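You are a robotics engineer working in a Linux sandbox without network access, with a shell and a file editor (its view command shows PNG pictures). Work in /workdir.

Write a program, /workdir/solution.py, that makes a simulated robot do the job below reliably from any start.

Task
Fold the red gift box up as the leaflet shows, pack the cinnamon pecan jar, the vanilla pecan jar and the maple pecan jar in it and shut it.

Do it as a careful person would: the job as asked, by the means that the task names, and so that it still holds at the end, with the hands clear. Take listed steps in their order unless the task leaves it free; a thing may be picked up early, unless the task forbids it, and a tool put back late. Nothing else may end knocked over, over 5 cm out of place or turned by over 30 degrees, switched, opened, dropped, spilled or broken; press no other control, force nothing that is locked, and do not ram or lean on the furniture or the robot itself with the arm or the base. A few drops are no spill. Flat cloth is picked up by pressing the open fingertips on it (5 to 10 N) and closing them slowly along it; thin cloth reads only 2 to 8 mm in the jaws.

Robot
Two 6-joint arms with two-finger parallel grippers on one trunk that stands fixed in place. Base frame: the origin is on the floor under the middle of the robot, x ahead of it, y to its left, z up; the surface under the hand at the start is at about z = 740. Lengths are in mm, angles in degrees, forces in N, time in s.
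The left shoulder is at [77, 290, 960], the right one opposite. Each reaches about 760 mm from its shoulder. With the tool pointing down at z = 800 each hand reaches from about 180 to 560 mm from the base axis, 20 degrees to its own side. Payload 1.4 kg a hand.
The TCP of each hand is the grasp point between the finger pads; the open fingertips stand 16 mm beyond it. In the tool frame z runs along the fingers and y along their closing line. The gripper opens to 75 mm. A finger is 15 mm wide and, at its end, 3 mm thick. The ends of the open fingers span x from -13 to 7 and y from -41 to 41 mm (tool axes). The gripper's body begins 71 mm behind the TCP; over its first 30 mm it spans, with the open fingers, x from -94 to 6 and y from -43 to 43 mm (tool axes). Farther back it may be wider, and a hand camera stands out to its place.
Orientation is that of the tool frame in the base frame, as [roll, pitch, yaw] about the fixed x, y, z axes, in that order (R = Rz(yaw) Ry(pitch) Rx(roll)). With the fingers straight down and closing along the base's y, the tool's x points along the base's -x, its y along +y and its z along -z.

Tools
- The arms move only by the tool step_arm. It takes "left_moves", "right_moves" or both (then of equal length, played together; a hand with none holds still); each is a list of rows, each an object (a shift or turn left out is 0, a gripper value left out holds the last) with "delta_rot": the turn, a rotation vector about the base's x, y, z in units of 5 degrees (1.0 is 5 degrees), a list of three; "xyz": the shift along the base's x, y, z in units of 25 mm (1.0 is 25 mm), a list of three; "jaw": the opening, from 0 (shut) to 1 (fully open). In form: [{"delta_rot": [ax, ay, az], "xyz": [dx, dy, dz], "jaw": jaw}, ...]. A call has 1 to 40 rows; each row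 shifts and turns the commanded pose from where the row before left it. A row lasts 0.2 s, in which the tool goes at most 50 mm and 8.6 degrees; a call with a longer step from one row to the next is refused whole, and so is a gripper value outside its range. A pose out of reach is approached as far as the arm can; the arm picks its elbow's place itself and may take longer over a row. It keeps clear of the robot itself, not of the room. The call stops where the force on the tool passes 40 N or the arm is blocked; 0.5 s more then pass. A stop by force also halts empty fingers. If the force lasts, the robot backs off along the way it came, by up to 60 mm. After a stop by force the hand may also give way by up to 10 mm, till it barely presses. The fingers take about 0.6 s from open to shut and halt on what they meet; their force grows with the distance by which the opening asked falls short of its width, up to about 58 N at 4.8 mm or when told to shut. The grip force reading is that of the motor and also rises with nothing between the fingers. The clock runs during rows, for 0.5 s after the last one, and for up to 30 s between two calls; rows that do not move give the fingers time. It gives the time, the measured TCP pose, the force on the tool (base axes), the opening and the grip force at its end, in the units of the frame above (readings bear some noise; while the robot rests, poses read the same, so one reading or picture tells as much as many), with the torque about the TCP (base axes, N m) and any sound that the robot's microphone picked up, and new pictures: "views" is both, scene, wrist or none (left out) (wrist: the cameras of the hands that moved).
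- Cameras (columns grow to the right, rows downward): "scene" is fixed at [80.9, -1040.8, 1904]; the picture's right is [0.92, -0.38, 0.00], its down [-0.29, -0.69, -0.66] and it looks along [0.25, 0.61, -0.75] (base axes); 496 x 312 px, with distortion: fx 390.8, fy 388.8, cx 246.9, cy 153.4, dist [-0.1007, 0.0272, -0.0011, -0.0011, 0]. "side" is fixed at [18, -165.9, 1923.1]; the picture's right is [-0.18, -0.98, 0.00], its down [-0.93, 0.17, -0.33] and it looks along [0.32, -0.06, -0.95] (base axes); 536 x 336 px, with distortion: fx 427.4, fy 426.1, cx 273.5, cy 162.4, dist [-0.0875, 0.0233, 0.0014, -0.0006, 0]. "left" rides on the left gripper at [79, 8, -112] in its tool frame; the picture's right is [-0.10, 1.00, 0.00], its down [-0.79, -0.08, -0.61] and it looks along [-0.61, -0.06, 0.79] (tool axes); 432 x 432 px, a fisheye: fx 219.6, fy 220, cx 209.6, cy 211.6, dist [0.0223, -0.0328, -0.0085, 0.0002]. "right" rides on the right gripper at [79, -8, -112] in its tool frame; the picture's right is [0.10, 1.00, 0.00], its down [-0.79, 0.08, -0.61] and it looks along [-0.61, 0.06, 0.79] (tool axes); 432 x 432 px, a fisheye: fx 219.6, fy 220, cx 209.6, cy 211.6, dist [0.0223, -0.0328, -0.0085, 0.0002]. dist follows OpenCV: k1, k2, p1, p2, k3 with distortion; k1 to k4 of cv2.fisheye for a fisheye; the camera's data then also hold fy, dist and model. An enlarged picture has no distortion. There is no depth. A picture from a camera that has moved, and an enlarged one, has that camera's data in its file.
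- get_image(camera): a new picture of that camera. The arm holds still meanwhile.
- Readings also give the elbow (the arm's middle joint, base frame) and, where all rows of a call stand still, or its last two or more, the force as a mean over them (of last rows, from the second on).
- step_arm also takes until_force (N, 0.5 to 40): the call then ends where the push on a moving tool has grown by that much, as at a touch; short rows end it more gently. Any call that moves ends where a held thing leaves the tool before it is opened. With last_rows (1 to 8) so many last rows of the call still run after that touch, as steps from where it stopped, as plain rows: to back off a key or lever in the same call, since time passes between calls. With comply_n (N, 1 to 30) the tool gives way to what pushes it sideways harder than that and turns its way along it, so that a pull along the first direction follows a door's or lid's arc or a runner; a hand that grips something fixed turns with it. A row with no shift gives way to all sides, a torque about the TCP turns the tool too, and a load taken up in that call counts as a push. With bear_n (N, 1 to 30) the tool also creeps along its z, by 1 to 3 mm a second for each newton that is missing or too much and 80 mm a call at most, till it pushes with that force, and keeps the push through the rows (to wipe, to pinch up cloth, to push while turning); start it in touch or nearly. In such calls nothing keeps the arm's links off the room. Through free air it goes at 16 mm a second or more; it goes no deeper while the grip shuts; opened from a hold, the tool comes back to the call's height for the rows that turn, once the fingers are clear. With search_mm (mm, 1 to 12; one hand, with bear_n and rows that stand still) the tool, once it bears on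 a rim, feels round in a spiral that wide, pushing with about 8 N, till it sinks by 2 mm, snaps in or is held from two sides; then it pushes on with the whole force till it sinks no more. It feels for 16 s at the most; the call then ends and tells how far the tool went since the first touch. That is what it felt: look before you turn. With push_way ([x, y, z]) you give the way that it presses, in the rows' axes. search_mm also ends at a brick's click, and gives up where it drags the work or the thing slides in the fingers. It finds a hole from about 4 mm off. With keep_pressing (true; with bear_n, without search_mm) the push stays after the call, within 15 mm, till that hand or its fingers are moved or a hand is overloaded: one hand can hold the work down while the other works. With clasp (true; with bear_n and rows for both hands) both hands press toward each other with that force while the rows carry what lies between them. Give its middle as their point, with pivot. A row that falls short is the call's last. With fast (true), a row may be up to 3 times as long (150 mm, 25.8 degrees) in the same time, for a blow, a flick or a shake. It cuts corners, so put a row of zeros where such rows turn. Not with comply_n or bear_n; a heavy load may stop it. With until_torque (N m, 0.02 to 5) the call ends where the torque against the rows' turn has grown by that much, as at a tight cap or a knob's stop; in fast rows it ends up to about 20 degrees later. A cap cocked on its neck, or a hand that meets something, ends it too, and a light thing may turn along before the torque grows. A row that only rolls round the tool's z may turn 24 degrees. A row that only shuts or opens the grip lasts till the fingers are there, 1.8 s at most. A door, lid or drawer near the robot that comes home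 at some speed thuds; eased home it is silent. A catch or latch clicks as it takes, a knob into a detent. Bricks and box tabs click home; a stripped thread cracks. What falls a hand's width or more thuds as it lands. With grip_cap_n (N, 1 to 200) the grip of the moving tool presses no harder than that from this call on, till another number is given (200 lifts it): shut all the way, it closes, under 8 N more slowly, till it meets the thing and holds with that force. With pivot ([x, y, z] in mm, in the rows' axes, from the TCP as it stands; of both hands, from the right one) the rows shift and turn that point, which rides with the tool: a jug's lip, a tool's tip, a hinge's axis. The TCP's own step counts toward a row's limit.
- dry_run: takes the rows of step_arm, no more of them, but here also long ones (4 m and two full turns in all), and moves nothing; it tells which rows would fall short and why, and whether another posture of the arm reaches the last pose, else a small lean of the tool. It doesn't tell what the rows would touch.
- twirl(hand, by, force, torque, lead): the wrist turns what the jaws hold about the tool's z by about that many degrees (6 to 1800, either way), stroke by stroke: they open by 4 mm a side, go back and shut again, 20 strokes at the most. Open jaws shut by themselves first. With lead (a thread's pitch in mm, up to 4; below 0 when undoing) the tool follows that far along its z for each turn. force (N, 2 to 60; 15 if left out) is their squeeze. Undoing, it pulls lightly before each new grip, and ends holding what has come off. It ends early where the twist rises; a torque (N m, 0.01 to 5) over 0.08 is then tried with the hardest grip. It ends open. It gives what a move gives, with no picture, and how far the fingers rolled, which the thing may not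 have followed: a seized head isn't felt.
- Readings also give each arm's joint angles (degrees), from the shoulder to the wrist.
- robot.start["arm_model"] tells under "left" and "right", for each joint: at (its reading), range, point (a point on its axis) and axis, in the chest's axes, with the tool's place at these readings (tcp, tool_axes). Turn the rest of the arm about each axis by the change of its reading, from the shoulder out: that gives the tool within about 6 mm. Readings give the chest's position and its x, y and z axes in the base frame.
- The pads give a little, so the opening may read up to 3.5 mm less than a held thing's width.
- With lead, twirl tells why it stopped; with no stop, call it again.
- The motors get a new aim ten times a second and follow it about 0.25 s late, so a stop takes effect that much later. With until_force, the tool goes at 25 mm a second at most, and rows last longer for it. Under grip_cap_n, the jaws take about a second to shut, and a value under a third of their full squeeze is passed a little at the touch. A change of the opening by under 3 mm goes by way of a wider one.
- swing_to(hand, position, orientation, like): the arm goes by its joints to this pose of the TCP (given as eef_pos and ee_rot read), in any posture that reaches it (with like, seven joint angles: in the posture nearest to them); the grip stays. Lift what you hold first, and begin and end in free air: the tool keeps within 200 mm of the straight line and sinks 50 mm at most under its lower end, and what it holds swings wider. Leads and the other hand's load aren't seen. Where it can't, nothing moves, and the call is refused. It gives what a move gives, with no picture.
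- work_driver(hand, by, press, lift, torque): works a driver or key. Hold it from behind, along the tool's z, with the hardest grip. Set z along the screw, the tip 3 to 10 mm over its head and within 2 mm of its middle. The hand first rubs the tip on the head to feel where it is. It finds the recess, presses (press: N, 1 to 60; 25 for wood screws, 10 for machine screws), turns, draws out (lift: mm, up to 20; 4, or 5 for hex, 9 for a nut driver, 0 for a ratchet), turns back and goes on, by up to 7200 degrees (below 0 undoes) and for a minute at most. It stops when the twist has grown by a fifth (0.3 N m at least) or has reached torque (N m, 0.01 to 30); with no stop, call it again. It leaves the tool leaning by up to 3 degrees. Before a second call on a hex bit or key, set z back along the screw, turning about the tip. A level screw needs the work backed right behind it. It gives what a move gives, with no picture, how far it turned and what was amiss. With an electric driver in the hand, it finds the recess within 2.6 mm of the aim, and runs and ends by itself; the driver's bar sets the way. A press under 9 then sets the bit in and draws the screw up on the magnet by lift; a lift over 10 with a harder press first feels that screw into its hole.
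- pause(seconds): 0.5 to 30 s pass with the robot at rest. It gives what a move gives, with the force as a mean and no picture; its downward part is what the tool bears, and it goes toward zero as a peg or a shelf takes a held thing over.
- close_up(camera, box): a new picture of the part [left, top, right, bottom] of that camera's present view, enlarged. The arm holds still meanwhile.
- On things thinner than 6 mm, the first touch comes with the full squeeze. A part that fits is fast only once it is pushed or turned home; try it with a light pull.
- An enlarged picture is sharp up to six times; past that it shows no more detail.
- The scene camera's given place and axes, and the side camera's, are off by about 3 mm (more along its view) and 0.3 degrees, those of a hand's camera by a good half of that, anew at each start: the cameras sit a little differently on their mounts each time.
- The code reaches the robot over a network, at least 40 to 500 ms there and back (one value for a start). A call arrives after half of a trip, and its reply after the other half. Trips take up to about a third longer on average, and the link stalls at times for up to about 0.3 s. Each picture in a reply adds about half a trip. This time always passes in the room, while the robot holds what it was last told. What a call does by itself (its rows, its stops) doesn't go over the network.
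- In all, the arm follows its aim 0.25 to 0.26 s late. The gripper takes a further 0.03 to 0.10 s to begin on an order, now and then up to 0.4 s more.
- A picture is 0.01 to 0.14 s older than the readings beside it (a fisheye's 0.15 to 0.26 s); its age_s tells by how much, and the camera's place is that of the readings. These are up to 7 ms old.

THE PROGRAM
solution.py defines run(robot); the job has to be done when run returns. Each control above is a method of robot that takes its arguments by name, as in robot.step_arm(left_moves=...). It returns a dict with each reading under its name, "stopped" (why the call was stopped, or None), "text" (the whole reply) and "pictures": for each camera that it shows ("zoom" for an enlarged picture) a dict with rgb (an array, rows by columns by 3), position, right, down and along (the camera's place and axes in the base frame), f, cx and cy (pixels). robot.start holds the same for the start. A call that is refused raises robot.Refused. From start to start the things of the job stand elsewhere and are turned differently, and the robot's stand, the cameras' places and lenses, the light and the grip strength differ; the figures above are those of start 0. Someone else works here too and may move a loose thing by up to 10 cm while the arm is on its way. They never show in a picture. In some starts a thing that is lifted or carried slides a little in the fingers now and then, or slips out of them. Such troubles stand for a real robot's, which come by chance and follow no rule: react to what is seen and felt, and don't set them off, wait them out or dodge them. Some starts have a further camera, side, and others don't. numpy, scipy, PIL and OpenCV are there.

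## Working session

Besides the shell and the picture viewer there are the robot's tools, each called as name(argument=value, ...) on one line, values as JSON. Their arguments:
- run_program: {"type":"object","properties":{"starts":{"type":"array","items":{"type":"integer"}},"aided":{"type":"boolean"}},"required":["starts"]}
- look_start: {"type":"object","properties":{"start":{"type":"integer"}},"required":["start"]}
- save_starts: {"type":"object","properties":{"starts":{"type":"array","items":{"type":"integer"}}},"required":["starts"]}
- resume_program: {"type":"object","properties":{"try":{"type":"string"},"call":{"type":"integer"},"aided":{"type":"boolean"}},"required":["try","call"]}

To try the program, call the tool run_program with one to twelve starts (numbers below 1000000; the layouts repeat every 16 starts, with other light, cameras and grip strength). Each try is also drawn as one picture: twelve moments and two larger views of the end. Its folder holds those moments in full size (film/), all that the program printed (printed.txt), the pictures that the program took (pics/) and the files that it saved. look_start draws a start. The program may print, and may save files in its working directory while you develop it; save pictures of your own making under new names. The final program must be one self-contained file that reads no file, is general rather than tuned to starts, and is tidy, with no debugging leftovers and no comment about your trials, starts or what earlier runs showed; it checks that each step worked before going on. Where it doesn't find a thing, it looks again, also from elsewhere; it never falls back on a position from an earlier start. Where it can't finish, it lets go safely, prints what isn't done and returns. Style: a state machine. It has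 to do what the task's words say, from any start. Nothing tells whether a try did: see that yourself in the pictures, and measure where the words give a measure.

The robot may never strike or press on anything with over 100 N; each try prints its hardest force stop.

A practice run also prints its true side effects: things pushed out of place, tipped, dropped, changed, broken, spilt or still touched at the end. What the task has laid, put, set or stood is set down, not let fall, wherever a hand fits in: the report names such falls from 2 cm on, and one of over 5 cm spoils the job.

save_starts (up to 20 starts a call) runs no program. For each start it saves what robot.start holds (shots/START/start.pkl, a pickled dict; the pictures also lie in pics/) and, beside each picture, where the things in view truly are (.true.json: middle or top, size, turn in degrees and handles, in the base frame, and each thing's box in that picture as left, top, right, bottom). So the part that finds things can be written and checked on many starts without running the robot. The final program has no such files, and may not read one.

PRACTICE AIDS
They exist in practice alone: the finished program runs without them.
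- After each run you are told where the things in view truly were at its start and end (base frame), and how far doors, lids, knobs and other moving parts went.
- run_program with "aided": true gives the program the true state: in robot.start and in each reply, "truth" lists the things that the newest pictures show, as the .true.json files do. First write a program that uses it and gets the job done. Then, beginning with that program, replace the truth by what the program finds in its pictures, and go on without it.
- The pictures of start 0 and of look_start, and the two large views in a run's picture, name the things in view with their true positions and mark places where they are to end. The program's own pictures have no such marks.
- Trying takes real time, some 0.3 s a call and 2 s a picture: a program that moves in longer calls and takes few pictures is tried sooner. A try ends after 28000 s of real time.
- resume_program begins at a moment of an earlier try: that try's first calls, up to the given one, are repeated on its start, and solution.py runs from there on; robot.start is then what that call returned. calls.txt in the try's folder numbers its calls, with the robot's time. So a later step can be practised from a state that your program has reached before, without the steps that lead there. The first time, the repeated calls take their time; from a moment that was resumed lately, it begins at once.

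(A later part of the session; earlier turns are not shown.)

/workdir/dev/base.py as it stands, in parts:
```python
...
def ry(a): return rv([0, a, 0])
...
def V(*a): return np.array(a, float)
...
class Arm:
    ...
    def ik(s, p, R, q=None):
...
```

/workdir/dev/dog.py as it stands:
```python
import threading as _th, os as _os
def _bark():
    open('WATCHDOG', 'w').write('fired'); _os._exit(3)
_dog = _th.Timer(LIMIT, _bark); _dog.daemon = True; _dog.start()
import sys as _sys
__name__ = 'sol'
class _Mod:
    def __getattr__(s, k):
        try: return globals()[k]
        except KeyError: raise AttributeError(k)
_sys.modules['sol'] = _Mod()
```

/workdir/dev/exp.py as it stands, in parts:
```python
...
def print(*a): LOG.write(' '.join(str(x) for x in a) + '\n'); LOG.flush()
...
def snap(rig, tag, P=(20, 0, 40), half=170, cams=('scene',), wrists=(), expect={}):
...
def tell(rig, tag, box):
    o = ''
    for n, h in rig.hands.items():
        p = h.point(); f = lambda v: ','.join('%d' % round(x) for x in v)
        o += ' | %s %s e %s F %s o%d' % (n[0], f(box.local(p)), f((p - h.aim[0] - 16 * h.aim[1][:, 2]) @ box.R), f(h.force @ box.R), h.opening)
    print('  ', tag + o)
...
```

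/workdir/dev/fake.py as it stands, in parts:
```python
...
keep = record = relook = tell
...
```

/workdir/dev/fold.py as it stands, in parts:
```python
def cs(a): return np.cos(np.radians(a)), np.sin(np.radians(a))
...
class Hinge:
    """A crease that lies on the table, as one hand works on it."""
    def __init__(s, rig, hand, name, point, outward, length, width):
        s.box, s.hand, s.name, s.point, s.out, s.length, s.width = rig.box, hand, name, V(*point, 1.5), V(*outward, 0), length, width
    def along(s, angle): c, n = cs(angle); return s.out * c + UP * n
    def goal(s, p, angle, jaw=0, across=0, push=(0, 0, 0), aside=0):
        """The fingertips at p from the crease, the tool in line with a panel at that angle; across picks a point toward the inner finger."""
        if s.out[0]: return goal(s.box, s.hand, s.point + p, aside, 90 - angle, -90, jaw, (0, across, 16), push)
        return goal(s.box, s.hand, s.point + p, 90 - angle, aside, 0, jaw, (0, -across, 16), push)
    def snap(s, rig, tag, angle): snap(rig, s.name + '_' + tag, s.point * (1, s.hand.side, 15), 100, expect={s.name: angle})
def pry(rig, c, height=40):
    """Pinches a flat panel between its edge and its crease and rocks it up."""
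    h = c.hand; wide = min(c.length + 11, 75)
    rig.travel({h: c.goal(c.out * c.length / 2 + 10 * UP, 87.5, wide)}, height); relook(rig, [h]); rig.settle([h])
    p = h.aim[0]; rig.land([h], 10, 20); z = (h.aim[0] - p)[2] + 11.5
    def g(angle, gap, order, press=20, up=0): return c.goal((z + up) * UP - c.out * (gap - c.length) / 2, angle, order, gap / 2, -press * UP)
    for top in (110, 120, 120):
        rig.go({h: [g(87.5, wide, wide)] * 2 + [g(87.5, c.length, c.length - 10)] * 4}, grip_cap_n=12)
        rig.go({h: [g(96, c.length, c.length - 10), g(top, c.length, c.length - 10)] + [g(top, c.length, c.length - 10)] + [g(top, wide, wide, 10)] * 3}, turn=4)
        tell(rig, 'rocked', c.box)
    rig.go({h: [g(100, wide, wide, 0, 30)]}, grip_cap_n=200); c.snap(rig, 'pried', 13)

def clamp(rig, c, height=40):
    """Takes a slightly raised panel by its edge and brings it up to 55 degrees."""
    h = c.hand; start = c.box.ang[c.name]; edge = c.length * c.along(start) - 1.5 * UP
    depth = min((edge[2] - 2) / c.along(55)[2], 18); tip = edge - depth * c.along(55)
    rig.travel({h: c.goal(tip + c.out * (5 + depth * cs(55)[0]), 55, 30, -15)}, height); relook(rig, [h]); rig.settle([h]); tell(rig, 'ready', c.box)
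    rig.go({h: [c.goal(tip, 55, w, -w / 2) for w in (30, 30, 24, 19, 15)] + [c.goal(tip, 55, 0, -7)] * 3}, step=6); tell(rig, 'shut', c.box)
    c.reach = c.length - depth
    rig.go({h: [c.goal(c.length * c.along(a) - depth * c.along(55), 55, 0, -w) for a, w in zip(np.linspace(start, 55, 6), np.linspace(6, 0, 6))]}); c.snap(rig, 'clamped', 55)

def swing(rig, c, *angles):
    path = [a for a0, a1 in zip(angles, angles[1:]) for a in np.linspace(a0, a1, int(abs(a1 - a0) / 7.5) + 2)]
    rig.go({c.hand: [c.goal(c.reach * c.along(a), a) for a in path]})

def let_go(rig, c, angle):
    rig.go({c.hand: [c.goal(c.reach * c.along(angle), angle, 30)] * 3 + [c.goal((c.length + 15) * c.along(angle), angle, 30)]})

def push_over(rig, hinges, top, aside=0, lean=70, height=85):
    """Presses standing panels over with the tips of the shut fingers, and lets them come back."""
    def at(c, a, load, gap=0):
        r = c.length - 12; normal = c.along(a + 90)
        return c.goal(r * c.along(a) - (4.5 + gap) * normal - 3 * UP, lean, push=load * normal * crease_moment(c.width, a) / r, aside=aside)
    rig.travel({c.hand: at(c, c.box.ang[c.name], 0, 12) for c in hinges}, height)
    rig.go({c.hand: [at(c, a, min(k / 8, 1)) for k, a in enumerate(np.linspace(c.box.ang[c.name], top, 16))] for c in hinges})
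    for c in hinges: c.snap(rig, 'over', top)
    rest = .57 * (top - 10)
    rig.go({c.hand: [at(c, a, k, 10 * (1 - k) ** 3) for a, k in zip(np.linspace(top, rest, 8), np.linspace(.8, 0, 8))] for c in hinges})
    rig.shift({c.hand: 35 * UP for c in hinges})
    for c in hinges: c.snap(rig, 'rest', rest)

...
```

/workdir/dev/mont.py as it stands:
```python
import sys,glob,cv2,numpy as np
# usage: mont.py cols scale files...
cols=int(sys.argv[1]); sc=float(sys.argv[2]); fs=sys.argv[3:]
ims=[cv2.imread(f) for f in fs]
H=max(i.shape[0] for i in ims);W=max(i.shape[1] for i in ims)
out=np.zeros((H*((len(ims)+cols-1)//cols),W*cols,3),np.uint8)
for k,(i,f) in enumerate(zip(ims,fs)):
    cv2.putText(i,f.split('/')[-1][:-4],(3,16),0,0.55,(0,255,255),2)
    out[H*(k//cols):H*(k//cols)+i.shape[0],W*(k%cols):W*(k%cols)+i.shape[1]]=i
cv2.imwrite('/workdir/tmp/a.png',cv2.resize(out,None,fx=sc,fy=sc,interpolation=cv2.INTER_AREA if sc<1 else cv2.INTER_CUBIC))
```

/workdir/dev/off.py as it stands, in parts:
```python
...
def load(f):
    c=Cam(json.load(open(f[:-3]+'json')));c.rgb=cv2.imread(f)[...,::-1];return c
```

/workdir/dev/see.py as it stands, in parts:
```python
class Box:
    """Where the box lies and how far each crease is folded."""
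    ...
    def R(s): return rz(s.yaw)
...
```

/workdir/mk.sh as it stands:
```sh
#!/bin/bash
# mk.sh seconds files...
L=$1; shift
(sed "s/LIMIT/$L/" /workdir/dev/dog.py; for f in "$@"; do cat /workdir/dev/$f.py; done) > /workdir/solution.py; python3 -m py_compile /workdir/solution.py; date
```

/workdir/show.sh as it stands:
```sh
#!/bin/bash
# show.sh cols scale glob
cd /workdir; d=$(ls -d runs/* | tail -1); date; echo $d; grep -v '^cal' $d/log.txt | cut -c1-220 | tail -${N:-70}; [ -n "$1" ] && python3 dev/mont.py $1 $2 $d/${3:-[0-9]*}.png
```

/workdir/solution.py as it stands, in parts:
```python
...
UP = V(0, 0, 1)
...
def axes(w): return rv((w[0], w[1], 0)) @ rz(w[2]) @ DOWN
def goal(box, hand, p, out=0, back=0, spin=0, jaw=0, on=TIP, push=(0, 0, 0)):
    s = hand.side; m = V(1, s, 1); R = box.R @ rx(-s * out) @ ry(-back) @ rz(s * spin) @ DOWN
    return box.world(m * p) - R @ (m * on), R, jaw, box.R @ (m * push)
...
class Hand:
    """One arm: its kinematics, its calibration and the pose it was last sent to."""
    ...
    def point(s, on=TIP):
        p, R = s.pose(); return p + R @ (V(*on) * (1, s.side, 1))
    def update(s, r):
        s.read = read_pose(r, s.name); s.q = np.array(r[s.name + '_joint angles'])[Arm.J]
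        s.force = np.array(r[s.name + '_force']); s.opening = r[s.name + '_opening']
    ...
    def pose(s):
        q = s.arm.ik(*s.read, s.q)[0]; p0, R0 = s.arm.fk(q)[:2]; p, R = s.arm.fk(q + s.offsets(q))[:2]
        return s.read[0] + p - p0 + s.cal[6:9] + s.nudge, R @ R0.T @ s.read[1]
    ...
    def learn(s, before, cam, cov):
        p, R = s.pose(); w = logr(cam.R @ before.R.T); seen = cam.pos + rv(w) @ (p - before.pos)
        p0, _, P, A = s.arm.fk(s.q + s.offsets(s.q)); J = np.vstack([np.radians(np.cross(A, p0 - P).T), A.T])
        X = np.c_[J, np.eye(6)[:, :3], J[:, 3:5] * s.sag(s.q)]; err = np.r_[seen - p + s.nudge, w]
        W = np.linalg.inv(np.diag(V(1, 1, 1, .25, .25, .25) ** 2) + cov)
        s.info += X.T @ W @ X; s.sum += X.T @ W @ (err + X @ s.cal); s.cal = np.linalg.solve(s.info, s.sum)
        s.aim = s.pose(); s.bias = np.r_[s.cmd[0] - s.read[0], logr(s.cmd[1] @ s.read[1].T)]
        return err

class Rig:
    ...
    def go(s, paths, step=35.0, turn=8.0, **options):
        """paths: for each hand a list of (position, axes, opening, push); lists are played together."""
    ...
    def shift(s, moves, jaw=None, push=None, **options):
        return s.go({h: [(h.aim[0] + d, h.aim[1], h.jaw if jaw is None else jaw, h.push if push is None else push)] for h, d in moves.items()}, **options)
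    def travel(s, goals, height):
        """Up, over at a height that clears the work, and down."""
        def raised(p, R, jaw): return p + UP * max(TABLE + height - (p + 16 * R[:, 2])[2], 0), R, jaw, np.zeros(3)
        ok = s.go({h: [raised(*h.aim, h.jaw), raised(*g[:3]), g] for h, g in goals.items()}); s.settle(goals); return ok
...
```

View /workdir/tmp/a.png

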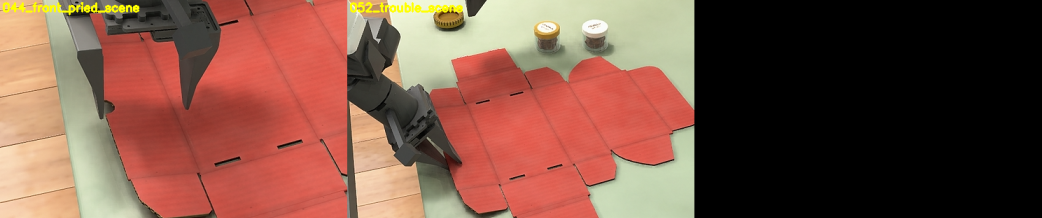

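```bash
cd /workdir; python3 - <<'E'
s=open('dev/move.py').read()
s=s.replace("s.cal = np.linalg.solve(s.info, s.sum)\n","s.cal = np.linalg.solve(s.info, s.sum)\n        s.nudge = s.nudge + seen - s.pose()[0]\n")
open('dev/move.py','w').write(s)
s=open('dev/fold.py').read()
s=s.replace("for top in (110, 120, 120):","for top in (112, 120, 120, 120):")
s=s.replace("""        rig.go({h: [g(87.5, wide, wide)] * 2 + [g(87.5, c.length, c.length - 10)] * 4}, grip_cap_n=12)
        rig.go({h: [g(96, c.length, c.length - 10), g(top, c.length, c.length - 10)] + [g(top, c.length, c.length - 10)] + [g(top, wide, wide, 10)] * 3}, turn=4)
        tell(rig, 'rocked', c.box)
""","""        rig.go({h: [g(87.5, wide, wide)] * 3 + [g(87.5, c.length, 0)]}, grip_cap_n=12); tell(rig, 'pinched', c.box)
        rig.go({h: [g(a, c.length, c.length - 12) for a in (87.5, 89, 91, 93, 96, top)]}, turn=4); tell(rig, 'rocked', c.box)
        rig.go({h: [g(top, wide, wide, 10)] * 2}); c.snap(rig, 'pried', 13)
""").replace("c.snap(rig, 'pried', 13)\n\ndef clamp","c.snap(rig, 'pried', 22)\n\ndef clamp").replace("(edge[2] - 2) /","(edge[2] - 7) /")
s=s.replace("rig.go({h: [c.goal(tip, 55, w, -w / 2) for w in (30, 30, 24, 19, 15)] + [c.goal(tip, 55, 0, -7)] * 3}, step=6)","rig.go({h: [c.goal(tip, 55, 30, -15)] + [c.goal(tip, 55, 20, -10)] * 2 + [c.goal(tip, 55, 0, -10)]}, step=6)")
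open('dev/fold.py','w').write(s)
s=open('dev/exp.py').read()
s=s.replace("        p = h.point(); f","        if np.abs(h.read[0] - getattr(h, 'told', 0)).max() < .5 and h.push[2] == 0: continue\n        h.told = h.read[0]; p = h.point(); f")
open('dev/exp.py','w').write(s)
E
./mk.sh 900 base model see move exp fold e9; python3 dev/fake.py 401 14 4 | tail -5
```

```text
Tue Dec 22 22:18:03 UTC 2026
front_clamped  t=41  | r:finger-front 0 z-3..16
front_top      t=44  | r:finger-front 0 z-4..16
front_free     t=48  | 
front_over     t=57  | l:finger-base 0 z13..16, r:finger-front 0 z13..16
front_rest     t=61  | l:finger-base 0 z13..16
```

resume_program(try="022_start9", call=26, aided=true)

```text
start 9: the program ran to its end; ended at 88 s after 20 calls; force stops 1, the hardest at 40 N; side effects: gift box front is still touched; picture: runs/030_start9/film.png
truly, at the start (base frame, mm): red gift box middle [388.0, 30.0, 741.0], turned -82.0 degrees; cinnamon pecan jar middle [518.0, 240.0, 761.0], turned -59.0 degrees; red gift box inside top [392.0, 31.0, 743.0], turned -82.0 degrees; vanilla pecan jar middle [604.0, 217.0, 761.0], turned 11.0 degrees; maple pecan jar middle [361.0, -273.0, 761.0], turned -90.0 degrees; red gift box right front ear middle [319.0, -106.0, 741.0], turned to -0.0 degrees (shut 90.0, open 0.0); red gift box right outer wall middle [407.0, -104.0, 741.0], turned to -0.0 degrees (shut 90.0, open 0.0); red gift box front wall middle [300.0, 18.0, 741.0], turned to 0.0 degrees (shut 90.0, open 0.0); red gift box right wall top middle [412.0, -140.0, 741.0], turned to 0.0 degrees (shut 90.0, open 0.0); red gift box right inner wall middle [417.0, -175.0, 741.0], turned to 0.0 degrees (shut 90.0, open 0.0); red gift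 box right back ear middle [492.0, -81.0, 741.0], turned to 0.0 degrees (shut 90.0, open 0.0); large flame ring middle [355.0, 380.0, 749.0], turned -81.0 degrees; red gift box back wall middle [476.0, 43.0, 741.0], turned to -0.0 degrees (shut 90.0, open 0.0); red gift box left front ear middle [284.0, 142.0, 741.0], turned to -0.0 degrees (shut 90.0, open 0.0); red gift box left outer wall middle [369.0, 165.0, 741.0], turned to -0.0 degrees (shut 90.0, open 0.0); red gift box right lid wing middle [579.0, -60.0, 741.0], turned to 0.0 degrees (shut 90.0, open 0.0)
truly, at the end (base frame, mm): red gift box middle [399.0, 15.0, 742.0], turned -86.0 degrees; cinnamon pecan jar middle [518.0, 240.0, 761.0], turned -59.0 degrees; red gift box inside top [403.0, 15.0, 743.0], turned -86.0 degrees; vanilla pecan jar middle [604.0, 217.0, 761.0], turned 11.0 degrees; maple pecan jar middle [361.0, -273.0, 761.0], turned -90.0 degrees; red gift box front wall middle [311.0, 8.0, 748.0], turned to 11.9 degrees (shut 90.0, open 0.0); red gift box right front ear middle [321.0, -116.0, 748.0], turned to 0.0 degrees (shut 90.0, open 0.0); red gift box left inner wall middle [384.0, 221.0, 742.0], turned to -0.0 degrees (shut 90.0, open 0.0); red gift box left wall top middle [387.0, 186.0, 742.0], turned to -0.0 degrees (shut 90.0, open 0.0); red gift box right outer wall middle [409.0, -121.0, 742.0], turned to 0.6 degrees (shut 90.0, open 0.0); red gift box left outer wall middle [389.0, 150.0, 742.0], turned to 0.0 degrees (shut 90.0, open 0.0); red gift box right wall top middle [411.0, -157.0, 742.0], turned to -0.1 degrees (shut 90.0, open 0.0); red gift box left front ear middle [303.0, 133.0, 748.0], turned to 0.0 degrees (shut 90.0, open 0.0); large flame ring middle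 [355.0, 380.0, 749.0], turned -81.0 degrees; red gift box left back ear middle [477.0, 146.0, 742.0], turned to 0.0 degrees (shut 90.0, open 0.0); red gift box back wall middle [488.0, 21.0, 742.0], turned to -0.2 degrees (shut 90.0, open 0.0)
truly, parts that move: red gift box right front ear turns from 90 (shut) to 0 (open) degrees: -0 at the start, -0 to -0 on the way, 0 at the end; red gift box right outer wall turns from 90 (shut) to 0 (open) degrees: -0 at the start, -0 to 0.7 on the way, 0.6 at the end; red gift box front wall turns from 90 (shut) to 0 (open) degrees: 0 at the start, 0 to 38.2 on the way, 11.9 at the end; red gift box right wall top turns from 90 (shut) to 0 (open) degrees: 0 at the start, -0.1 to 0 on the way, -0.1 at the end; red gift box right inner wall turns from 90 (shut) to 0 (open) degrees: 0 at the start, 0 to 0 on the way, -0 at the end; red gift box right back ear turns from 90 (shut) to 0 (open) degrees: 0 at the start, 0 to 0 on the way, 0 at the end; red gift box back wall turns from 90 (shut) to 0 (open) degrees: -0 at the start, -0.2 to -0 on the way, -0.2 at the end; red gift box left front ear turns from 90 (shut) to 0 (open) degrees: -0 at the start, -0 to -0 on the way, 0 at the end
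```

```bash
cd /workdir; ./show.sh 4 0.6
```

```text
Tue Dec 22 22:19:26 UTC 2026
runs/030_start9
   relook right [114] [ 1.2 -2.7 -2.6 -0.6  0.3 -0.1]
   pinched | l 0,228,89 e 0,-2,-1 F 2,1,-1 o0 | r -91,-41,-1 e -2,-1,0 F -2,-1,19 o66
   rocked | r -86,-41,12 e 1,-1,-1 F -5,-2,17 o64
   front_pried | r -90,-41,16 e -4,-1,1 F -2,1,9 o74
# 40 front_pried t 66.3 box 399 14 742 4 0 front=6
   pinched | r -91,-41,-1 e -2,-1,0 F -4,0,20 o63
   rocked | r -83,-42,15 e 2,-2,-2 F -6,-2,16 o61
   front_pried | r -85,-40,20 e -1,0,1 F -4,-2,6 o74
# 44 front_pried t 83.7 box 401 15 742 4 0 front=13
   > 45 stopped in row 8 (right hand): the force on the tool passed its limit at 40 N (the readings are from after the stop)
TROUBLE stopped in row 8 (right hand): the force on the tool passed its limit at 40 N (the readings are from after the stop); the commanded pose is now the measured one
   trouble | r -90,-41,2 e 0,0,0 F 0,2,4 o59
# 46 trouble t 87.5 box 399 15 742 4 0 front=12
```

View /workdir/tmp/a.png

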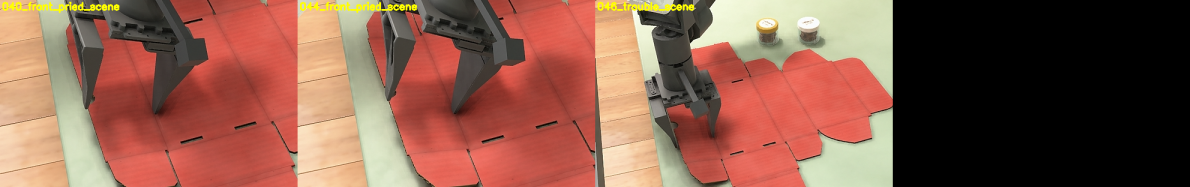

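```bash
cd /workdir; python3 - <<'E'
s=open('dev/fold.py').read()
i=s.index("    for top in (112"); j=s.index("    rig.go({h: [g(100")
s=s[:i]+"""    for low, top, press in ((87.5, 118, 20), (89, 120, 13), (89, 120, 11)):
        rig.go({h: [g(low, wide, wide, press * .7)] * 2 + [g(low, c.length, c.length - 12, press)] * 5}, grip_cap_n=12); tell(rig, 'pinched', c.box)
        rig.go({h: [g(a, c.length, c.length - 12, press) for a in (89, 91, 93, 96, top)]}, turn=4); tell(rig, 'rocked', c.box)
        rig.go({h: [g(top, wide, wide, 8)] * 2})
"""+s[j:]
open('dev/fold.py','w').write(s)
E
./mk.sh 900 base model see move exp fold e9
```

```text
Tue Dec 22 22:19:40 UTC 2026
```

resume_program(try="022_start9", call=26, aided=true)

```text
start 9: the program ran to its end; ended at 119 s after 51 calls; force stops 0; side effects: gift box is still touched; picture: runs/031_start9/film.png
truly, at the start (base frame, mm): red gift box middle [388.0, 30.0, 741.0], turned -82.0 degrees; cinnamon pecan jar middle [518.0, 240.0, 761.0], turned -59.0 degrees; red gift box inside top [392.0, 31.0, 743.0], turned -82.0 degrees; vanilla pecan jar middle [604.0, 217.0, 761.0], turned 11.0 degrees; maple pecan jar middle [361.0, -273.0, 761.0], turned -90.0 degrees; red gift box right front ear middle [319.0, -106.0, 741.0], turned to -0.0 degrees (shut 90.0, open 0.0); red gift box right outer wall middle [407.0, -104.0, 741.0], turned to -0.0 degrees (shut 90.0, open 0.0); red gift box front wall middle [300.0, 18.0, 741.0], turned to 0.0 degrees (shut 90.0, open 0.0); red gift box right wall top middle [412.0, -140.0, 741.0], turned to 0.0 degrees (shut 90.0, open 0.0); red gift box right inner wall middle [417.0, -175.0, 741.0], turned to 0.0 degrees (shut 90.0, open 0.0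); red gift box right back ear middle [492.0, -81.0, 741.0], turned to 0.0 degrees (shut 90.0, open 0.0); large flame ring middle [355.0, 380.0, 749.0], turned -81.0 degrees; red gift box back wall middle [476.0, 43.0, 741.0], turned to -0.0 degrees (shut 90.0, open 0.0); red gift box left front ear middle [284.0, 142.0, 741.0], turned to -0.0 degrees (shut 90.0, open 0.0); red gift box left outer wall middle [369.0, 165.0, 741.0], turned to -0.0 degrees (shut 90.0, open 0.0); red gift box right lid wing middle [579.0, -60.0, 741.0], turned to 0.0 degrees (shut 90.0, open 0.0)
truly, at the end (base frame, mm): red gift box middle [437.0, 16.0, 741.0], turned -87.0 degrees; cinnamon pecan jar middle [518.0, 240.0, 761.0], turned -59.0 degrees; red gift box inside top [441.0, 16.0, 743.0], turned -87.0 degrees; vanilla pecan jar middle [604.0, 217.0, 761.0], turned 11.0 degrees; maple pecan jar middle [361.0, -273.0, 761.0], turned -90.0 degrees; red gift box left outer wall middle [429.0, 152.0, 742.0], turned to 0.1 degrees (shut 90.0, open 0.0); red gift box left back ear middle [517.0, 146.0, 742.0], turned to 0.1 degrees (shut 90.0, open 0.0); red gift box front wall middle [376.0, 13.0, 773.0], turned to 82.0 degrees (shut 90.0, open 0.0); red gift box back wall middle [526.0, 21.0, 741.0], turned to 0.0 degrees (shut 90.0, open 0.0); red gift box right front ear middle [369.0, -109.0, 770.0], turned to -34.2 degrees (shut 90.0, open 0.0); red gift box left wall top middle [427.0, 188.0, 742.0], turned to -0.1 degrees (shut 90.0, open 0.0); red gift box left front ear middle [355.0, 132.0, 770.0], turned to -34.2 degrees (shut 90.0, open 0.0); red gift box left inner wall middle [425.0, 223.0, 742.0], turned to -0.0 degrees (shut 90.0, open 0.0); red gift box left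 lid wing middle [607.0, 142.0, 742.0], turned to 0.2 degrees (shut 90.0, open 0.0); red gift box right outer wall middle [445.0, -120.0, 742.0], turned to 0.1 degrees (shut 90.0, open 0.0); red gift box lid middle [613.0, 26.0, 742.0], turned to -0.0 degrees (shut 90.0, open 0.0)
truly, parts that move: red gift box right front ear turns from 90 (shut) to 0 (open) degrees: -0 at the start, -52.1 to -0 on the way, -34.2 at the end; red gift box right outer wall turns from 90 (shut) to 0 (open) degrees: -0 at the start, -0 to 0.6 on the way, 0.1 at the end; red gift box front wall turns from 90 (shut) to 0 (open) degrees: 0 at the start, 0 to 154.6 on the way, 82 at the end; red gift box right wall top turns from 90 (shut) to 0 (open) degrees: 0 at the start, -0.1 to 0 on the way, -0 at the end; red gift box right inner wall turns from 90 (shut) to 0 (open) degrees: 0 at the start, -0.1 to 0 on the way, -0 at the end; red gift box right back ear turns from 90 (shut) to 0 (open) degrees: 0 at the start, 0 to 0.5 on the way, 0.5 at the end; red gift box back wall turns from 90 (shut) to 0 (open) degrees: -0 at the start, -0.1 to -0 on the way, 0 at the end; red gift box left front ear turns from 90 (shut) to 0 (open) degrees: -0 at the start, -52.1 to -0 on the way, -34.2 at the end
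```

```bash
cd /workdir; ./show.sh 3 0.7
```

```text
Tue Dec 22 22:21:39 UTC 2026
runs/031_start9
   relook right [114] [ 0.9 -1.9 -2.1 -0.5  0.2 -0.1]
   pinched | l 0,229,90 e 0,-1,0 F 1,-1,-2 o0 | r -91,-41,0 e -2,-1,-1 F -1,0,18 o65
   rocked | r -80,-39,13 e 6,1,-5 F -2,0,14 o52
   pinched | r -91,-39,2 e -2,1,0 F 0,2,12 o61
   rocked | r -83,-40,17 e 2,0,-2 F -7,-1,9 o60
   pinched | r -90,-39,2 e -1,1,0 F -1,2,9 o61
   rocked | r -82,-40,18 e 3,0,-1 F -6,-2,10 o57
   front_pried | r -88,-40,40 e 0,0,1 F 2,2,-1 o74
# 48 front_pried t 75.3 box 403 15 742 3 0 front=17
KEEP pried 48
   relook right [172] [ 0.4  0.3 -3.5 -0.7  0.2 -0.2]
   ready | r -111,-41,17 e 1,-1,0 F -1,1,-1 o29
   shut | r -92,-40,24 e 10,0,9 F -2,0,5 o5
   front_clamped | r -81,-41,48 e 5,-1,4 F -1,1,0 o2
# 56 front_clamped t 86.5 box 416 14 744 3 3 front=46
   front_top | r -31,-41,53 e 9,-1,2 F -2,-3,5 o2
# 58 front_top t 89.6 box 430 15 741 3 0 front=102
   front_free | r -95,-39,71 e 2,1,0 F 2,3,-1 o30
# 61 front_free t 94.4 box 437 16 742 3 0 front=52
KEEP swung 61
   front_over | l 35,68,-3 e -3,6,-4 F -1,0,27 o0 | r -16,-42,21 e -10,-2,4 F -13,-3,29 o0
# 74 front_over t 114.1 box 437 16 741 3 0 fearL=-52 fearR=-52 front=154
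   front_rest | l 34,68,-3 e -4,6,-4 F -1,0,27 o0 | r -72,-39,84 e 0,1,-2 F 1,0,-2 o0
# 77 front_rest t 118.1 box 437 16 741 3 0 fearL=-34 fearR=-34 front=82
KEEP front 77
```

View /workdir/tmp/a.png

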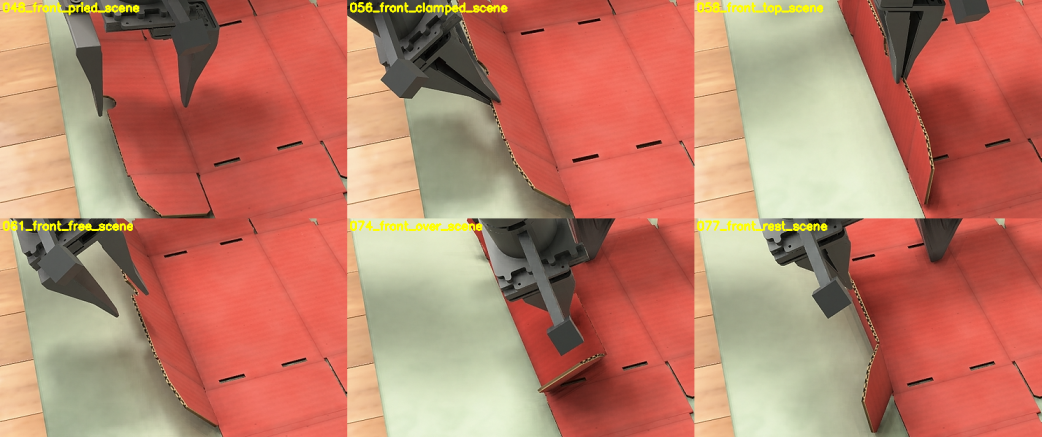

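```bash
cd /workdir
cat >> dev/fold.py <<'E'

def twist_ears(rig, place, top):
    box = rig.box; L, R = hands = list(rig.hands.values()); start = {L: box.ang['fearL'], R: box.ang['fearR']}; wall = box.ang['front']
    def g(h, a, jaw, at=box, wall=wall, spin=None):
        c, s = cs(a); return goal(at, h, V(-56.5, 100, 1.5) + ry(wall - 90) @ V(36 * s, 36 * c, 38), back=90 - wall, spin=min(90 - a, 74), jaw=jaw)
    rig.travel({h: g(h, start[h], 60) for h in hands}, 85); snap(rig, 'ready')
    rig.go({h: [g(h, a, jaw) for a, jaw in zip(np.linspace(start[h], max(start[h], 16), 6), (50, 40, 28, 16, 8, 0))] for h in hands})
    snap(rig, 'gripped', expect=dict(fearL=16, fearR=16))
    arc = lambda *a: [v for a0, a1 in zip(a, a[1:]) for v in np.linspace(a0, a1, 6)[1:]]
    rig.go({h: [g(h, a, 0) for a in arc(16, 50, 85)] + [g(h, 85, 0, place)] for h in hands})
    box.x, box.y, box.yaw = place.x, place.y, place.yaw
    rig.go({L: [g(L, a, 0, place) for a in arc(85, top)]}); snap(rig, 'topL', expect=dict(fearL=top, fearR=85))
    rig.go({L: [g(L, a, 0, place) for a in arc(top, 85)], R: [g(R, a, 0, place) for a in arc(85, top)]}); snap(rig, 'topR', expect=dict(fearL=85, fearR=top))
    rig.go({R: [g(R, a, 0, place) for a in arc(top, 85)]})
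    rig.go({h: [g(h, 85, 40, place)] * 3 for h in hands}); rig.shift({h: 50 * UP for h in hands}); snap(rig, 'ears', expect=dict(fearL=88, fearR=88))
E
cat > dev/e9.py <<'E'
SAVED = '031_start9/front'
def trial(rig, box, L, R):
    box.ang.update(front=82, fearL=-34, fearR=-34)
    twist_ears(rig, Box(380, 0, 0), 125); keep(rig, 'ears')
    rig.go({L: [goal(box, L, (0, 230, 110), out=10)]})
    c = Hinge(rig, R, 'bearR', (82, 100), (0, 1), 52, 60)
    pry(rig, c, 90); keep(rig, 'pried')
    clamp(rig, c); swing(rig, c, 55, 122); c.snap(rig, 'top', 122); swing(rig, c, 122, 85); let_go(rig, c, 85); c.snap(rig, 'free', 85); keep(rig, 'swung')
E
./mk.sh 900 base model see move exp fold e9;  python3 dev/fake.py 437 16 3
```

```text
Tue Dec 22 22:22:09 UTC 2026
ready          t=4  | 
gripped        t=6  | l:finger-fearL 0 z-7..16, r:finger-fearR 0 z-7..16
topL           t=11  | l:finger-fearL 0 z-7..16, r:finger-fearR 0 z-7..16
topR           t=12 hands=23(arms) | l:finger-fearL 0 z-7..16, r:finger-fearR 0 z-7..16
ears           t=17  | 
TROUBLE the right hand cannot reach [ 462. -115.  769.  -28.    0.    0.] [ 30.5  85.7  15.9  88.  113.9  33.6]
trouble        t=24  | r:finger-back 2 z16..16, r:finger-bearR 0 z13..16
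```

```bash
cd /workdir; cat dev/off.py; cat > tmp/r.py <<'E'
exec(''.join(open('/workdir/dev/%s.py'%n).read() for n in 'base model see move'.split()))
st=pickle.load(open('/workdir/shots/9/start.pkl','rb')); R=Hand('right',st)
for y in (0,-50,50):
  for x in (320,350,380,410):
    o=[]
    for p in ((82,115,15),(82,80,30)):
      for back in (0,10,20,30):
        m=0
        for a in range(0,50,2):
            g=goal(Box(x,y,0),R,p,-a,back); q,e=R.arm.ik(g[0],g[1])
            if e>1 or q[3]>84 or q[2]<12: break
            m=a
        o.append(m)
    print(x,y,o)
E
python3 tmp/r.py
```

```text
for _f in ('base','model','see','move'): exec(open('/workdir/dev/%s.py'%_f).read())
import json,glob,copy,sys
np.set_printoptions(precision=1, suppress=True, linewidth=200)
def load(f):
    c=Cam(json.load(open(f[:-3]+'json')));c.rgb=cv2.imread(f)[...,::-1];return c
320 0 [36, 46, 48, 48, 28, 38, 48, 48]
350 0 [30, 42, 48, 48, 22, 34, 44, 48]
380 0 [22, 36, 48, 48, 14, 28, 40, 48]
410 0 [12, 30, 44, 48, 4, 20, 36, 48]
320 -50 [44, 48, 48, 48, 36, 48, 48, 48]
350 -50 [40, 48, 48, 48, 32, 44, 48, 48]
380 -50 [32, 48, 48, 48, 24, 38, 48, 48]
410 -50 [22, 42, 48, 48, 14, 32, 48, 48]
320 50 [26, 36, 46, 48, 18, 28, 38, 46]
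350 50 [20, 32, 42, 48, 12, 24, 34, 44]
380 50 [12, 26, 38, 48, 4, 18, 30, 42]
410 50 [2, 18, 32, 46, 0, 10, 22, 36]
```

```bash
cd /workdir; python3 - <<'E'
s=open('dev/fold.py').read()
s=s.replace("length, width):\n        s.box","length, width, aside=0):\n        s.aside = aside; s.box").replace("push=(0, 0, 0), aside=0):","push=(0, 0, 0)):").replace("s.point + p, aside, 90","s.point + p, s.aside, 90").replace("90 - angle, aside, 0","90 - angle, s.aside, 0").replace("top, aside=0, lean","top, lean").replace(" / r, aside=aside)"," / r)")
open('dev/fold.py','w').write(s)
E
sed -i 's/Box(380, 0, 0)/Box(360, 0, 0)/; s/52, 60)/52, 60, 10)/; s/    clamp(rig, c);/    c.aside = 20; clamp(rig, c);/' dev/e9.py
./mk.sh 900 base model see move exp fold e9;  python3 dev/fake.py 437 16 3
```

```text
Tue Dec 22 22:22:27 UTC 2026
ready          t=4  | 
gripped        t=6  | l:finger-fearL 0 z-7..16, r:finger-fearR 0 z-7..16
topL           t=11  | l:finger-fearL 0 z-7..16, r:finger-fearR 0 z-7..16
topR           t=12 hands=21(arms) | l:finger-fearL 0 z-7..16, r:finger-fearR 0 z-7..16
ears           t=17  | 
bearR_pried    t=44  | 
bearR_clamped  t=50  | r:finger-bearR 0 z-1..16
bearR_top      t=53  | r:finger-bearR 0 z-1..16
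bearR_free     t=56  | 
```

resume_program(try="031_start9", call=77, aided=true)

```text
start 9: the program ran to its end; ended at 199 s after 49 calls; force stops 0; side effects: none; picture: runs/032_start9/film.png
truly, at the start (base frame, mm): red gift box middle [388.0, 30.0, 741.0], turned -82.0 degrees; cinnamon pecan jar middle [518.0, 240.0, 761.0], turned -59.0 degrees; red gift box inside top [392.0, 31.0, 743.0], turned -82.0 degrees; vanilla pecan jar middle [604.0, 217.0, 761.0], turned 11.0 degrees; maple pecan jar middle [361.0, -273.0, 761.0], turned -90.0 degrees; red gift box right front ear middle [319.0, -106.0, 741.0], turned to -0.0 degrees (shut 90.0, open 0.0); red gift box right outer wall middle [407.0, -104.0, 741.0], turned to -0.0 degrees (shut 90.0, open 0.0); red gift box front wall middle [300.0, 18.0, 741.0], turned to 0.0 degrees (shut 90.0, open 0.0); red gift box right wall top middle [412.0, -140.0, 741.0], turned to 0.0 degrees (shut 90.0, open 0.0); red gift box right inner wall middle [417.0, -175.0, 741.0], turned to 0.0 degrees (shut 90.0, open 0.0); red gift box right back ear middle [492.0, -81.0, 741.0], turned to 0.0 degrees (shut 90.0, open 0.0); large flame ring middle [355.0, 380.0, 749.0], turned -81.0 degrees; red gift box back wall middle [476.0, 43.0, 741.0], turned to -0.0 degrees (shut 90.0, open 0.0); red gift box left front ear middle [284.0, 142.0, 741.0], turned to -0.0 degrees (shut 90.0, open 0.0); red gift box left outer wall middle [369.0, 165.0, 741.0], turned to -0.0 degrees (shut 90.0, open 0.0); red gift box right lid wing middle [579.0, -60.0, 741.0], turned to 0.0 degrees (shut 90.0, open 0.0)
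truly, at the end (base frame, mm): red gift box middle [358.0, 3.0, 742.0], turned -88.0 degrees; cinnamon pecan jar middle [518.0, 240.0, 761.0], turned -59.0 degrees; red gift box inside top [362.0, 3.0, 743.0], turned -88.0 degrees; vanilla pecan jar middle [604.0, 217.0, 761.0], turned 11.0 degrees; maple pecan jar middle [361.0, -273.0, 761.0], turned -90.0 degrees; red gift box right back ear middle [449.0, -106.0, 764.0], turned to 63.7 degrees (shut 90.0, open 0.0); red gift box right outer wall middle [362.0, -133.0, 742.0], turned to 0.0 degrees (shut 90.0, open 0.0); red gift box right front ear middle [323.0, -109.0, 775.0], turned to 63.5 degrees (shut 90.0, open 0.0); red gift box right wall top middle [363.0, -169.0, 742.0], turned to 0.1 degrees (shut 90.0, open 0.0); red gift box left inner wall middle [353.0, 210.0, 742.0], turned to -0.0 degrees (shut 90.0, open 0.0); red gift box right lid wing middle [538.0, -109.0, 742.0], turned to 0.5 degrees (shut 90.0, open 0.0); red gift box back wall middle [447.0, 5.0, 742.0], turned to -0.0 degrees (shut 90.0, open 0.0); red gift box left wall top middle [354.0, 174.0, 742.0], turned to 0.0 degrees (shut 90.0, open 0.0); red gift box right inner wall middle [364.0, -204.0, 742.0], turned to 0.0 degrees (shut 90.0, open 0.0); red gift box left outer wall middle [355.0, 139.0, 742.0], turned to 0.0 degrees (shut 90.0, open 0.0); red gift box left front ear middle [317.0, 112.0, 775.0], turned to 65.5 degrees (shut 90.0, open 0.0)
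truly, parts that move: red gift box right front ear turns from 90 (shut) to 0 (open) degrees: -0 at the start, -52.1 to 122.6 on the way, 63.5 at the end; red gift box right outer wall turns from 90 (shut) to 0 (open) degrees: -0 at the start, -0 to 0.6 on the way, 0 at the end; red gift box front wall turns from 90 (shut) to 0 (open) degrees: 0 at the start, 0 to 154.6 on the way, 82.1 at the end; red gift box right wall top turns from 90 (shut) to 0 (open) degrees: 0 at the start, -0.1 to 0.1 on the way, 0.1 at the end; red gift box right inner wall turns from 90 (shut) to 0 (open) degrees: 0 at the start, -0.1 to 0.1 on the way, 0 at the end; red gift box right back ear turns from 90 (shut) to 0 (open) degrees: 0 at the start, 0 to 121.9 on the way, 63.7 at the end; red gift box back wall turns from 90 (shut) to 0 (open) degrees: -0 at the start, -0.2 to 0.1 on the way, -0 at the end; red gift box left front ear turns from 90 (shut) to 0 (open) degrees: -0 at the start, -52.1 to 125.8 on the way, 65.5 at the end
```

```bash
cd /workdir; ./show.sh 3 0.7
```

```text
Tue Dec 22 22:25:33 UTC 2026
runs/032_start9
   ready | l -82,130,36 e 0,0,0 F 0,1,1 o60 | r -82,-129,36 e 0,1,0 F -1,0,1 o60
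# 81 ready t 127.9 box 436 18 742 3 0 fearL=-34 fearR=-34 front=81
   gripped | l -50,137,40 e 2,2,-1 F -2,2,0 o2 | r -52,-135,40 e 0,0,0 F -2,-1,0 o2
# 83 gripped t 130.9 box 437 17 742 3 0 fearL=15 fearR=15 front=81
   topL | l -31,75,44 e 2,-4,1 F -3,2,5 o2 | r -24,-101,43 e 2,2,-1 F 3,2,3 o2
# 86 topL t 136.7 box 360 4 742 2 0 fearL=125 fearR=82 front=82
   topR | l -18,97,44 e 5,-2,0 F 4,-3,3 o2 | r -35,-82,43 e 0,0,0 F -3,-2,1 o2
# 88 topR t 139.1 box 360 2 742 1 0 fearL=86 fearR=122 front=82
   ears | l -24,101,93 e 0,-1,-1 F 0,-1,-1 o40 | r -28,-106,92 e 0,-1,-2 F 0,0,-2 o40
# 92 ears t 144.4 box 360 2 742 1 0 fearL=65 fearR=63 front=82
KEEP ears 92
   relook right [157] [ 0.5  0.4  0.9  0.1 -0.2  0. ]
   pinched | l 3,230,110 e 3,0,0 F 0,-1,0 o0 | r 80,-128,0 e -2,-2,-2 F 1,-2,19 o52
   rocked | r 81,-121,13 e -1,2,-2 F 0,-3,23 o49
   pinched | r 80,-128,2 e -2,-2,-1 F 1,-2,14 o49
   rocked | r 81,-122,15 e -1,1,-1 F -2,-3,17 o48
   pinched | r 80,-130,3 e -2,-4,0 F -1,-2,10 o47
   rocked | r 81,-122,16 e -1,0,0 F -1,-2,12 o48
   bearR_pried | r 82,-126,36 e 0,-1,-3 F 4,2,-2 o62
# 113 bearR_pried t 179.8 box 359 0 742 1 0 bearR=14 fearL=65 fearR=63
KEEP pried 113
   relook right [175] [ 1.   1.1  2.4  0.2 -0.4  0.1]
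   ready | r 82,-142,17 e 0,1,0 F 2,0,-1 o29
   shut | r 84,-125,29 e 2,14,14 F -1,-5,13 o2
   bearR_clamped | r 83,-123,39 e 1,3,0 F 1,-1,-2 o1
# 121 bearR_clamped t 190.7 box 357 0 742 2 0 bearR=54 fearL=65 fearR=63
   bearR_top | r 83,-74,43 e 1,2,3 F -3,-3,2 o1
# 123 bearR_top t 194.1 box 358 3 742 2 0 bearR=121 fearR=63 front=82
   bearR_free | r 82,-105,66 e 0,0,-2 F 0,0,-1 o29
# 126 bearR_free t 198.5 box 358 3 742 2 0 bearR=63 fearL=65 fearR=63
KEEP swung 126
```

View /workdir/tmp/a.png

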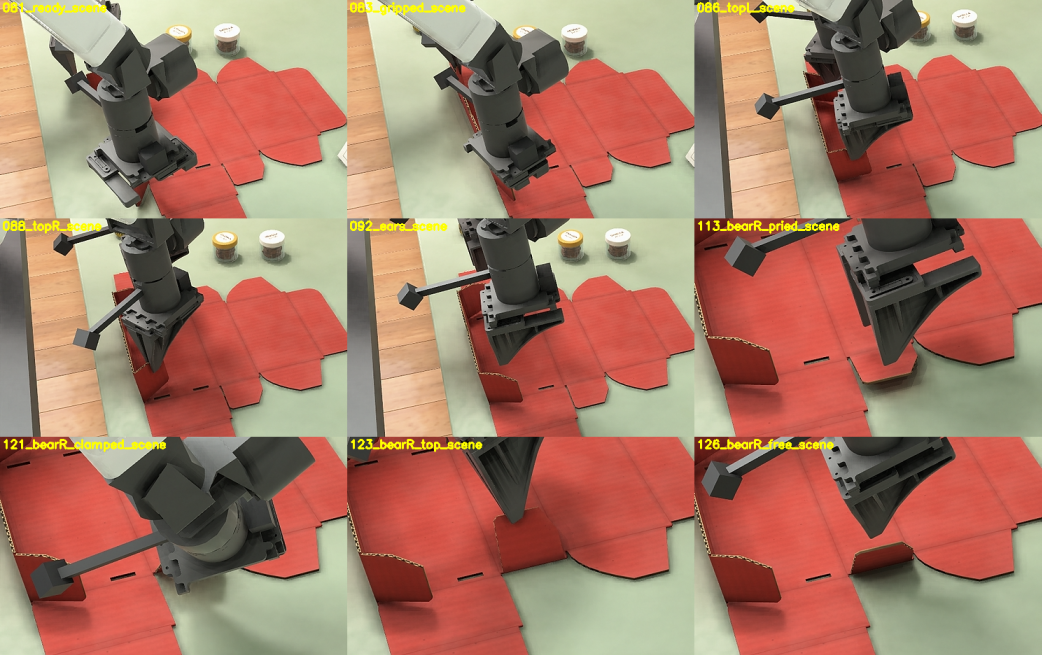

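```bash
cd /workdir
cat > dev/e9.py <<'E'
SAVED = '032_start9/swung'
def trial(rig, box, L, R):
    box.ang.update(front=82, fearL=65, fearR=63, bearR=63)
    twist_ears(rig, Box(360, 0, 0), 163); keep(rig, 'ears')
    rig.go({R: [goal(box, R, (0, 230, 110), out=10)]})
    c = Hinge(rig, L, 'bearL', (82, 100), (0, 1), 52, 60, 10)
    pry(rig, c, 90)
    c.aside = 20; clamp(rig, c); swing(rig, c, 55, 115, 62); let_go(rig, c, 62); c.snap(rig, 'free', 60); keep(rig, 'swung')
    push_over(rig, [c, Hinge(rig, R, 'bearR', (82, 100), (0, 1), 52, 60, 20)], 172); keep(rig, 'bears')
E
python3 - <<'E'
s=open('dev/fold.py').read()
s=s.replace("for a in arc(16, 50, 85)] + [g(h, 85, 0, place)]","for a in arc(max(start[h], 16), 72)] + [g(h, 72, 0, place)]").replace("arc(85, top)","arc(72, 115, top)").replace("L: [g(L, a, 0, place) for a in arc(top, 85)], R:","L: [g(L, a, 0, place) for a in arc(top, 115, 76)], R:").replace("arc(top, 85)","arc(top, 120, 85)").replace("; snap(rig, 'ready')","").replace("    snap(rig, 'gripped', expect=dict(fearL=16, fearR=16))\n","")
open('dev/fold.py','w').write(s)
E
./mk.sh 900 base model see move exp fold e9;  python3 dev/fake.py 358 3 2
```

```text
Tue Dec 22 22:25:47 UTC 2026
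topL           t=12 hands=24(arms) | l:finger-front 0 z-12..1, l:finger-fearL 0 z-7..16, r:finger-fearR 0 z-7..13
topR           t=17 hands=-8(arms) | l:finger-fearL 0 z-7..16, r:finger-front 0 z-12..1, r:finger-fearR 0 z-7..16
ears           t=24 hands=19(arms) | 
bearL_pried    t=50  | 
bearL_clamped  t=57  | l:finger-bearL 0 z-1..16
bearL_free     t=63  | 
bearL_over     t=69  | l:finger-back 2 z16..16, l:finger-bearL 0 z13..16, r:finger-back 2 z16..16
bearR_over     t=69  | l:finger-back 2 z16..16, l:finger-bearL 0 z13..16, r:finger-back 2 z16..16, r:finger-bearR 0 z13..16
bearL_rest     t=73  | 
bearR_rest     t=73  | 
```

```bash
cd /workdir; python3 - <<'E'
s=open('dev/fold.py').read()
s=s.replace("arc(top, 115, 76)], R:","arc(top, 115, 76)]}); rig.go({R:")
open('dev/fold.py','w').write(s)
E
./mk.sh 900 base model see move exp fold e9;  python3 dev/fake.py 358 3 2 | head -3
```

```text
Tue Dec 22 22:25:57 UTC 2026
topL           t=12 hands=24(arms) | l:finger-front 0 z-12..1, l:finger-fearL 0 z-7..16, r:finger-fearR 0 z-7..13
topR           t=21 hands=19(arms) | l:finger-fearL 0 z-7..16, r:finger-front 0 z-12..1, r:finger-fearR 0 z-7..16
ears           t=27 hands=19(arms) | 
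```

resume_program(try="032_start9", call=126, aided=true)

```text
start 9: the program ran to its end; ended at 294 s after 53 calls; force stops 0; side effects: none; picture: runs/033_start9/film.png
truly, at the start (base frame, mm): red gift box middle [388.0, 30.0, 741.0], turned -82.0 degrees; cinnamon pecan jar middle [518.0, 240.0, 761.0], turned -59.0 degrees; red gift box inside top [392.0, 31.0, 743.0], turned -82.0 degrees; vanilla pecan jar middle [604.0, 217.0, 761.0], turned 11.0 degrees; maple pecan jar middle [361.0, -273.0, 761.0], turned -90.0 degrees; red gift box right front ear middle [319.0, -106.0, 741.0], turned to -0.0 degrees (shut 90.0, open 0.0); red gift box right outer wall middle [407.0, -104.0, 741.0], turned to -0.0 degrees (shut 90.0, open 0.0); red gift box front wall middle [300.0, 18.0, 741.0], turned to 0.0 degrees (shut 90.0, open 0.0); red gift box right wall top middle [412.0, -140.0, 741.0], turned to 0.0 degrees (shut 90.0, open 0.0); red gift box right inner wall middle [417.0, -175.0, 741.0], turned to 0.0 degrees (shut 90.0, open 0.0); red gift box right back ear middle [492.0, -81.0, 741.0], turned to 0.0 degrees (shut 90.0, open 0.0); large flame ring middle [355.0, 380.0, 749.0], turned -81.0 degrees; red gift box back wall middle [476.0, 43.0, 741.0], turned to -0.0 degrees (shut 90.0, open 0.0); red gift box left front ear middle [284.0, 142.0, 741.0], turned to -0.0 degrees (shut 90.0, open 0.0); red gift box left outer wall middle [369.0, 165.0, 741.0], turned to -0.0 degrees (shut 90.0, open 0.0); red gift box right lid wing middle [579.0, -60.0, 741.0], turned to 0.0 degrees (shut 90.0, open 0.0)
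truly, at the end (base frame, mm): red gift box middle [355.0, -2.0, 741.0], turned -92.0 degrees; cinnamon pecan jar middle [518.0, 240.0, 761.0], turned -59.0 degrees; red gift box inside top [359.0, -2.0, 743.0], turned -92.0 degrees; vanilla pecan jar middle [604.0, 217.0, 761.0], turned 11.0 degrees; maple pecan jar middle [361.0, -273.0, 761.0], turned -90.0 degrees; red gift box left back ear middle [446.0, 92.0, 766.0], turned to 96.4 degrees (shut 90.0, open 0.0); red gift box right back ear middle [439.0, -103.0, 766.0], turned to 95.9 degrees (shut 90.0, open 0.0); red gift box left outer wall middle [360.0, 134.0, 741.0], turned to -0.0 degrees (shut 90.0, open 0.0); red gift box right outer wall middle [350.0, -138.0, 742.0], turned to 0.0 degrees (shut 90.0, open 0.0); red gift box left front ear middle [322.0, 105.0, 776.0], turned to 75.9 degrees (shut 90.0, open 0.0); red gift box left wall top middle [361.0, 170.0, 741.0], turned to 0.0 degrees (shut 90.0, open 0.0); red gift box right front ear middle [315.0, -103.0, 776.0], turned to 84.6 degrees (shut 90.0, open 0.0); red gift box right wall top middle [348.0, -174.0, 742.0], turned to 0.0 degrees (shut 90.0, open 0.0); red gift box right lid wing middle [527.0, -125.0, 742.0], turned to 0.7 degrees (shut 90.0, open 0.0); red gift box left lid wing middle [536.0, 107.0, 742.0], turned to 0.2 degrees (shut 90.0, open 0.0); red gift box left inner wall middle [363.0, 205.0, 742.0], turned to -0.0 degrees (shut 90.0, open 0.0)
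truly, parts that move: red gift box right front ear turns from 90 (shut) to 0 (open) degrees: -0 at the start, -34.2 to 159.8 on the way, 84.6 at the end; red gift box right outer wall turns from 90 (shut) to 0 (open) degrees: -0 at the start, -0 to 0.9 on the way, 0 at the end; red gift box front wall turns from 90 (shut) to 0 (open) degrees: 0 at the start, 0 to 82.4 on the way, 82.4 at the end; red gift box right wall top turns from 90 (shut) to 0 (open) degrees: 0 at the start, 0 to 0.1 on the way, 0 at the end; red gift box right inner wall turns from 90 (shut) to 0 (open) degrees: 0 at the start, 0 to 0.1 on the way, 0 at the end; red gift box right back ear turns from 90 (shut) to 0 (open) degrees: 0 at the start, 0 to 172 on the way, 95.9 at the end; red gift box back wall turns from 90 (shut) to 0 (open) degrees: -0 at the start, -0.2 to 0.8 on the way, 0.1 at the end; red gift box left front ear turns from 90 (shut) to 0 (open) degrees: -0 at the start, -34.2 to 160.4 on the way, 75.9 at the end
```

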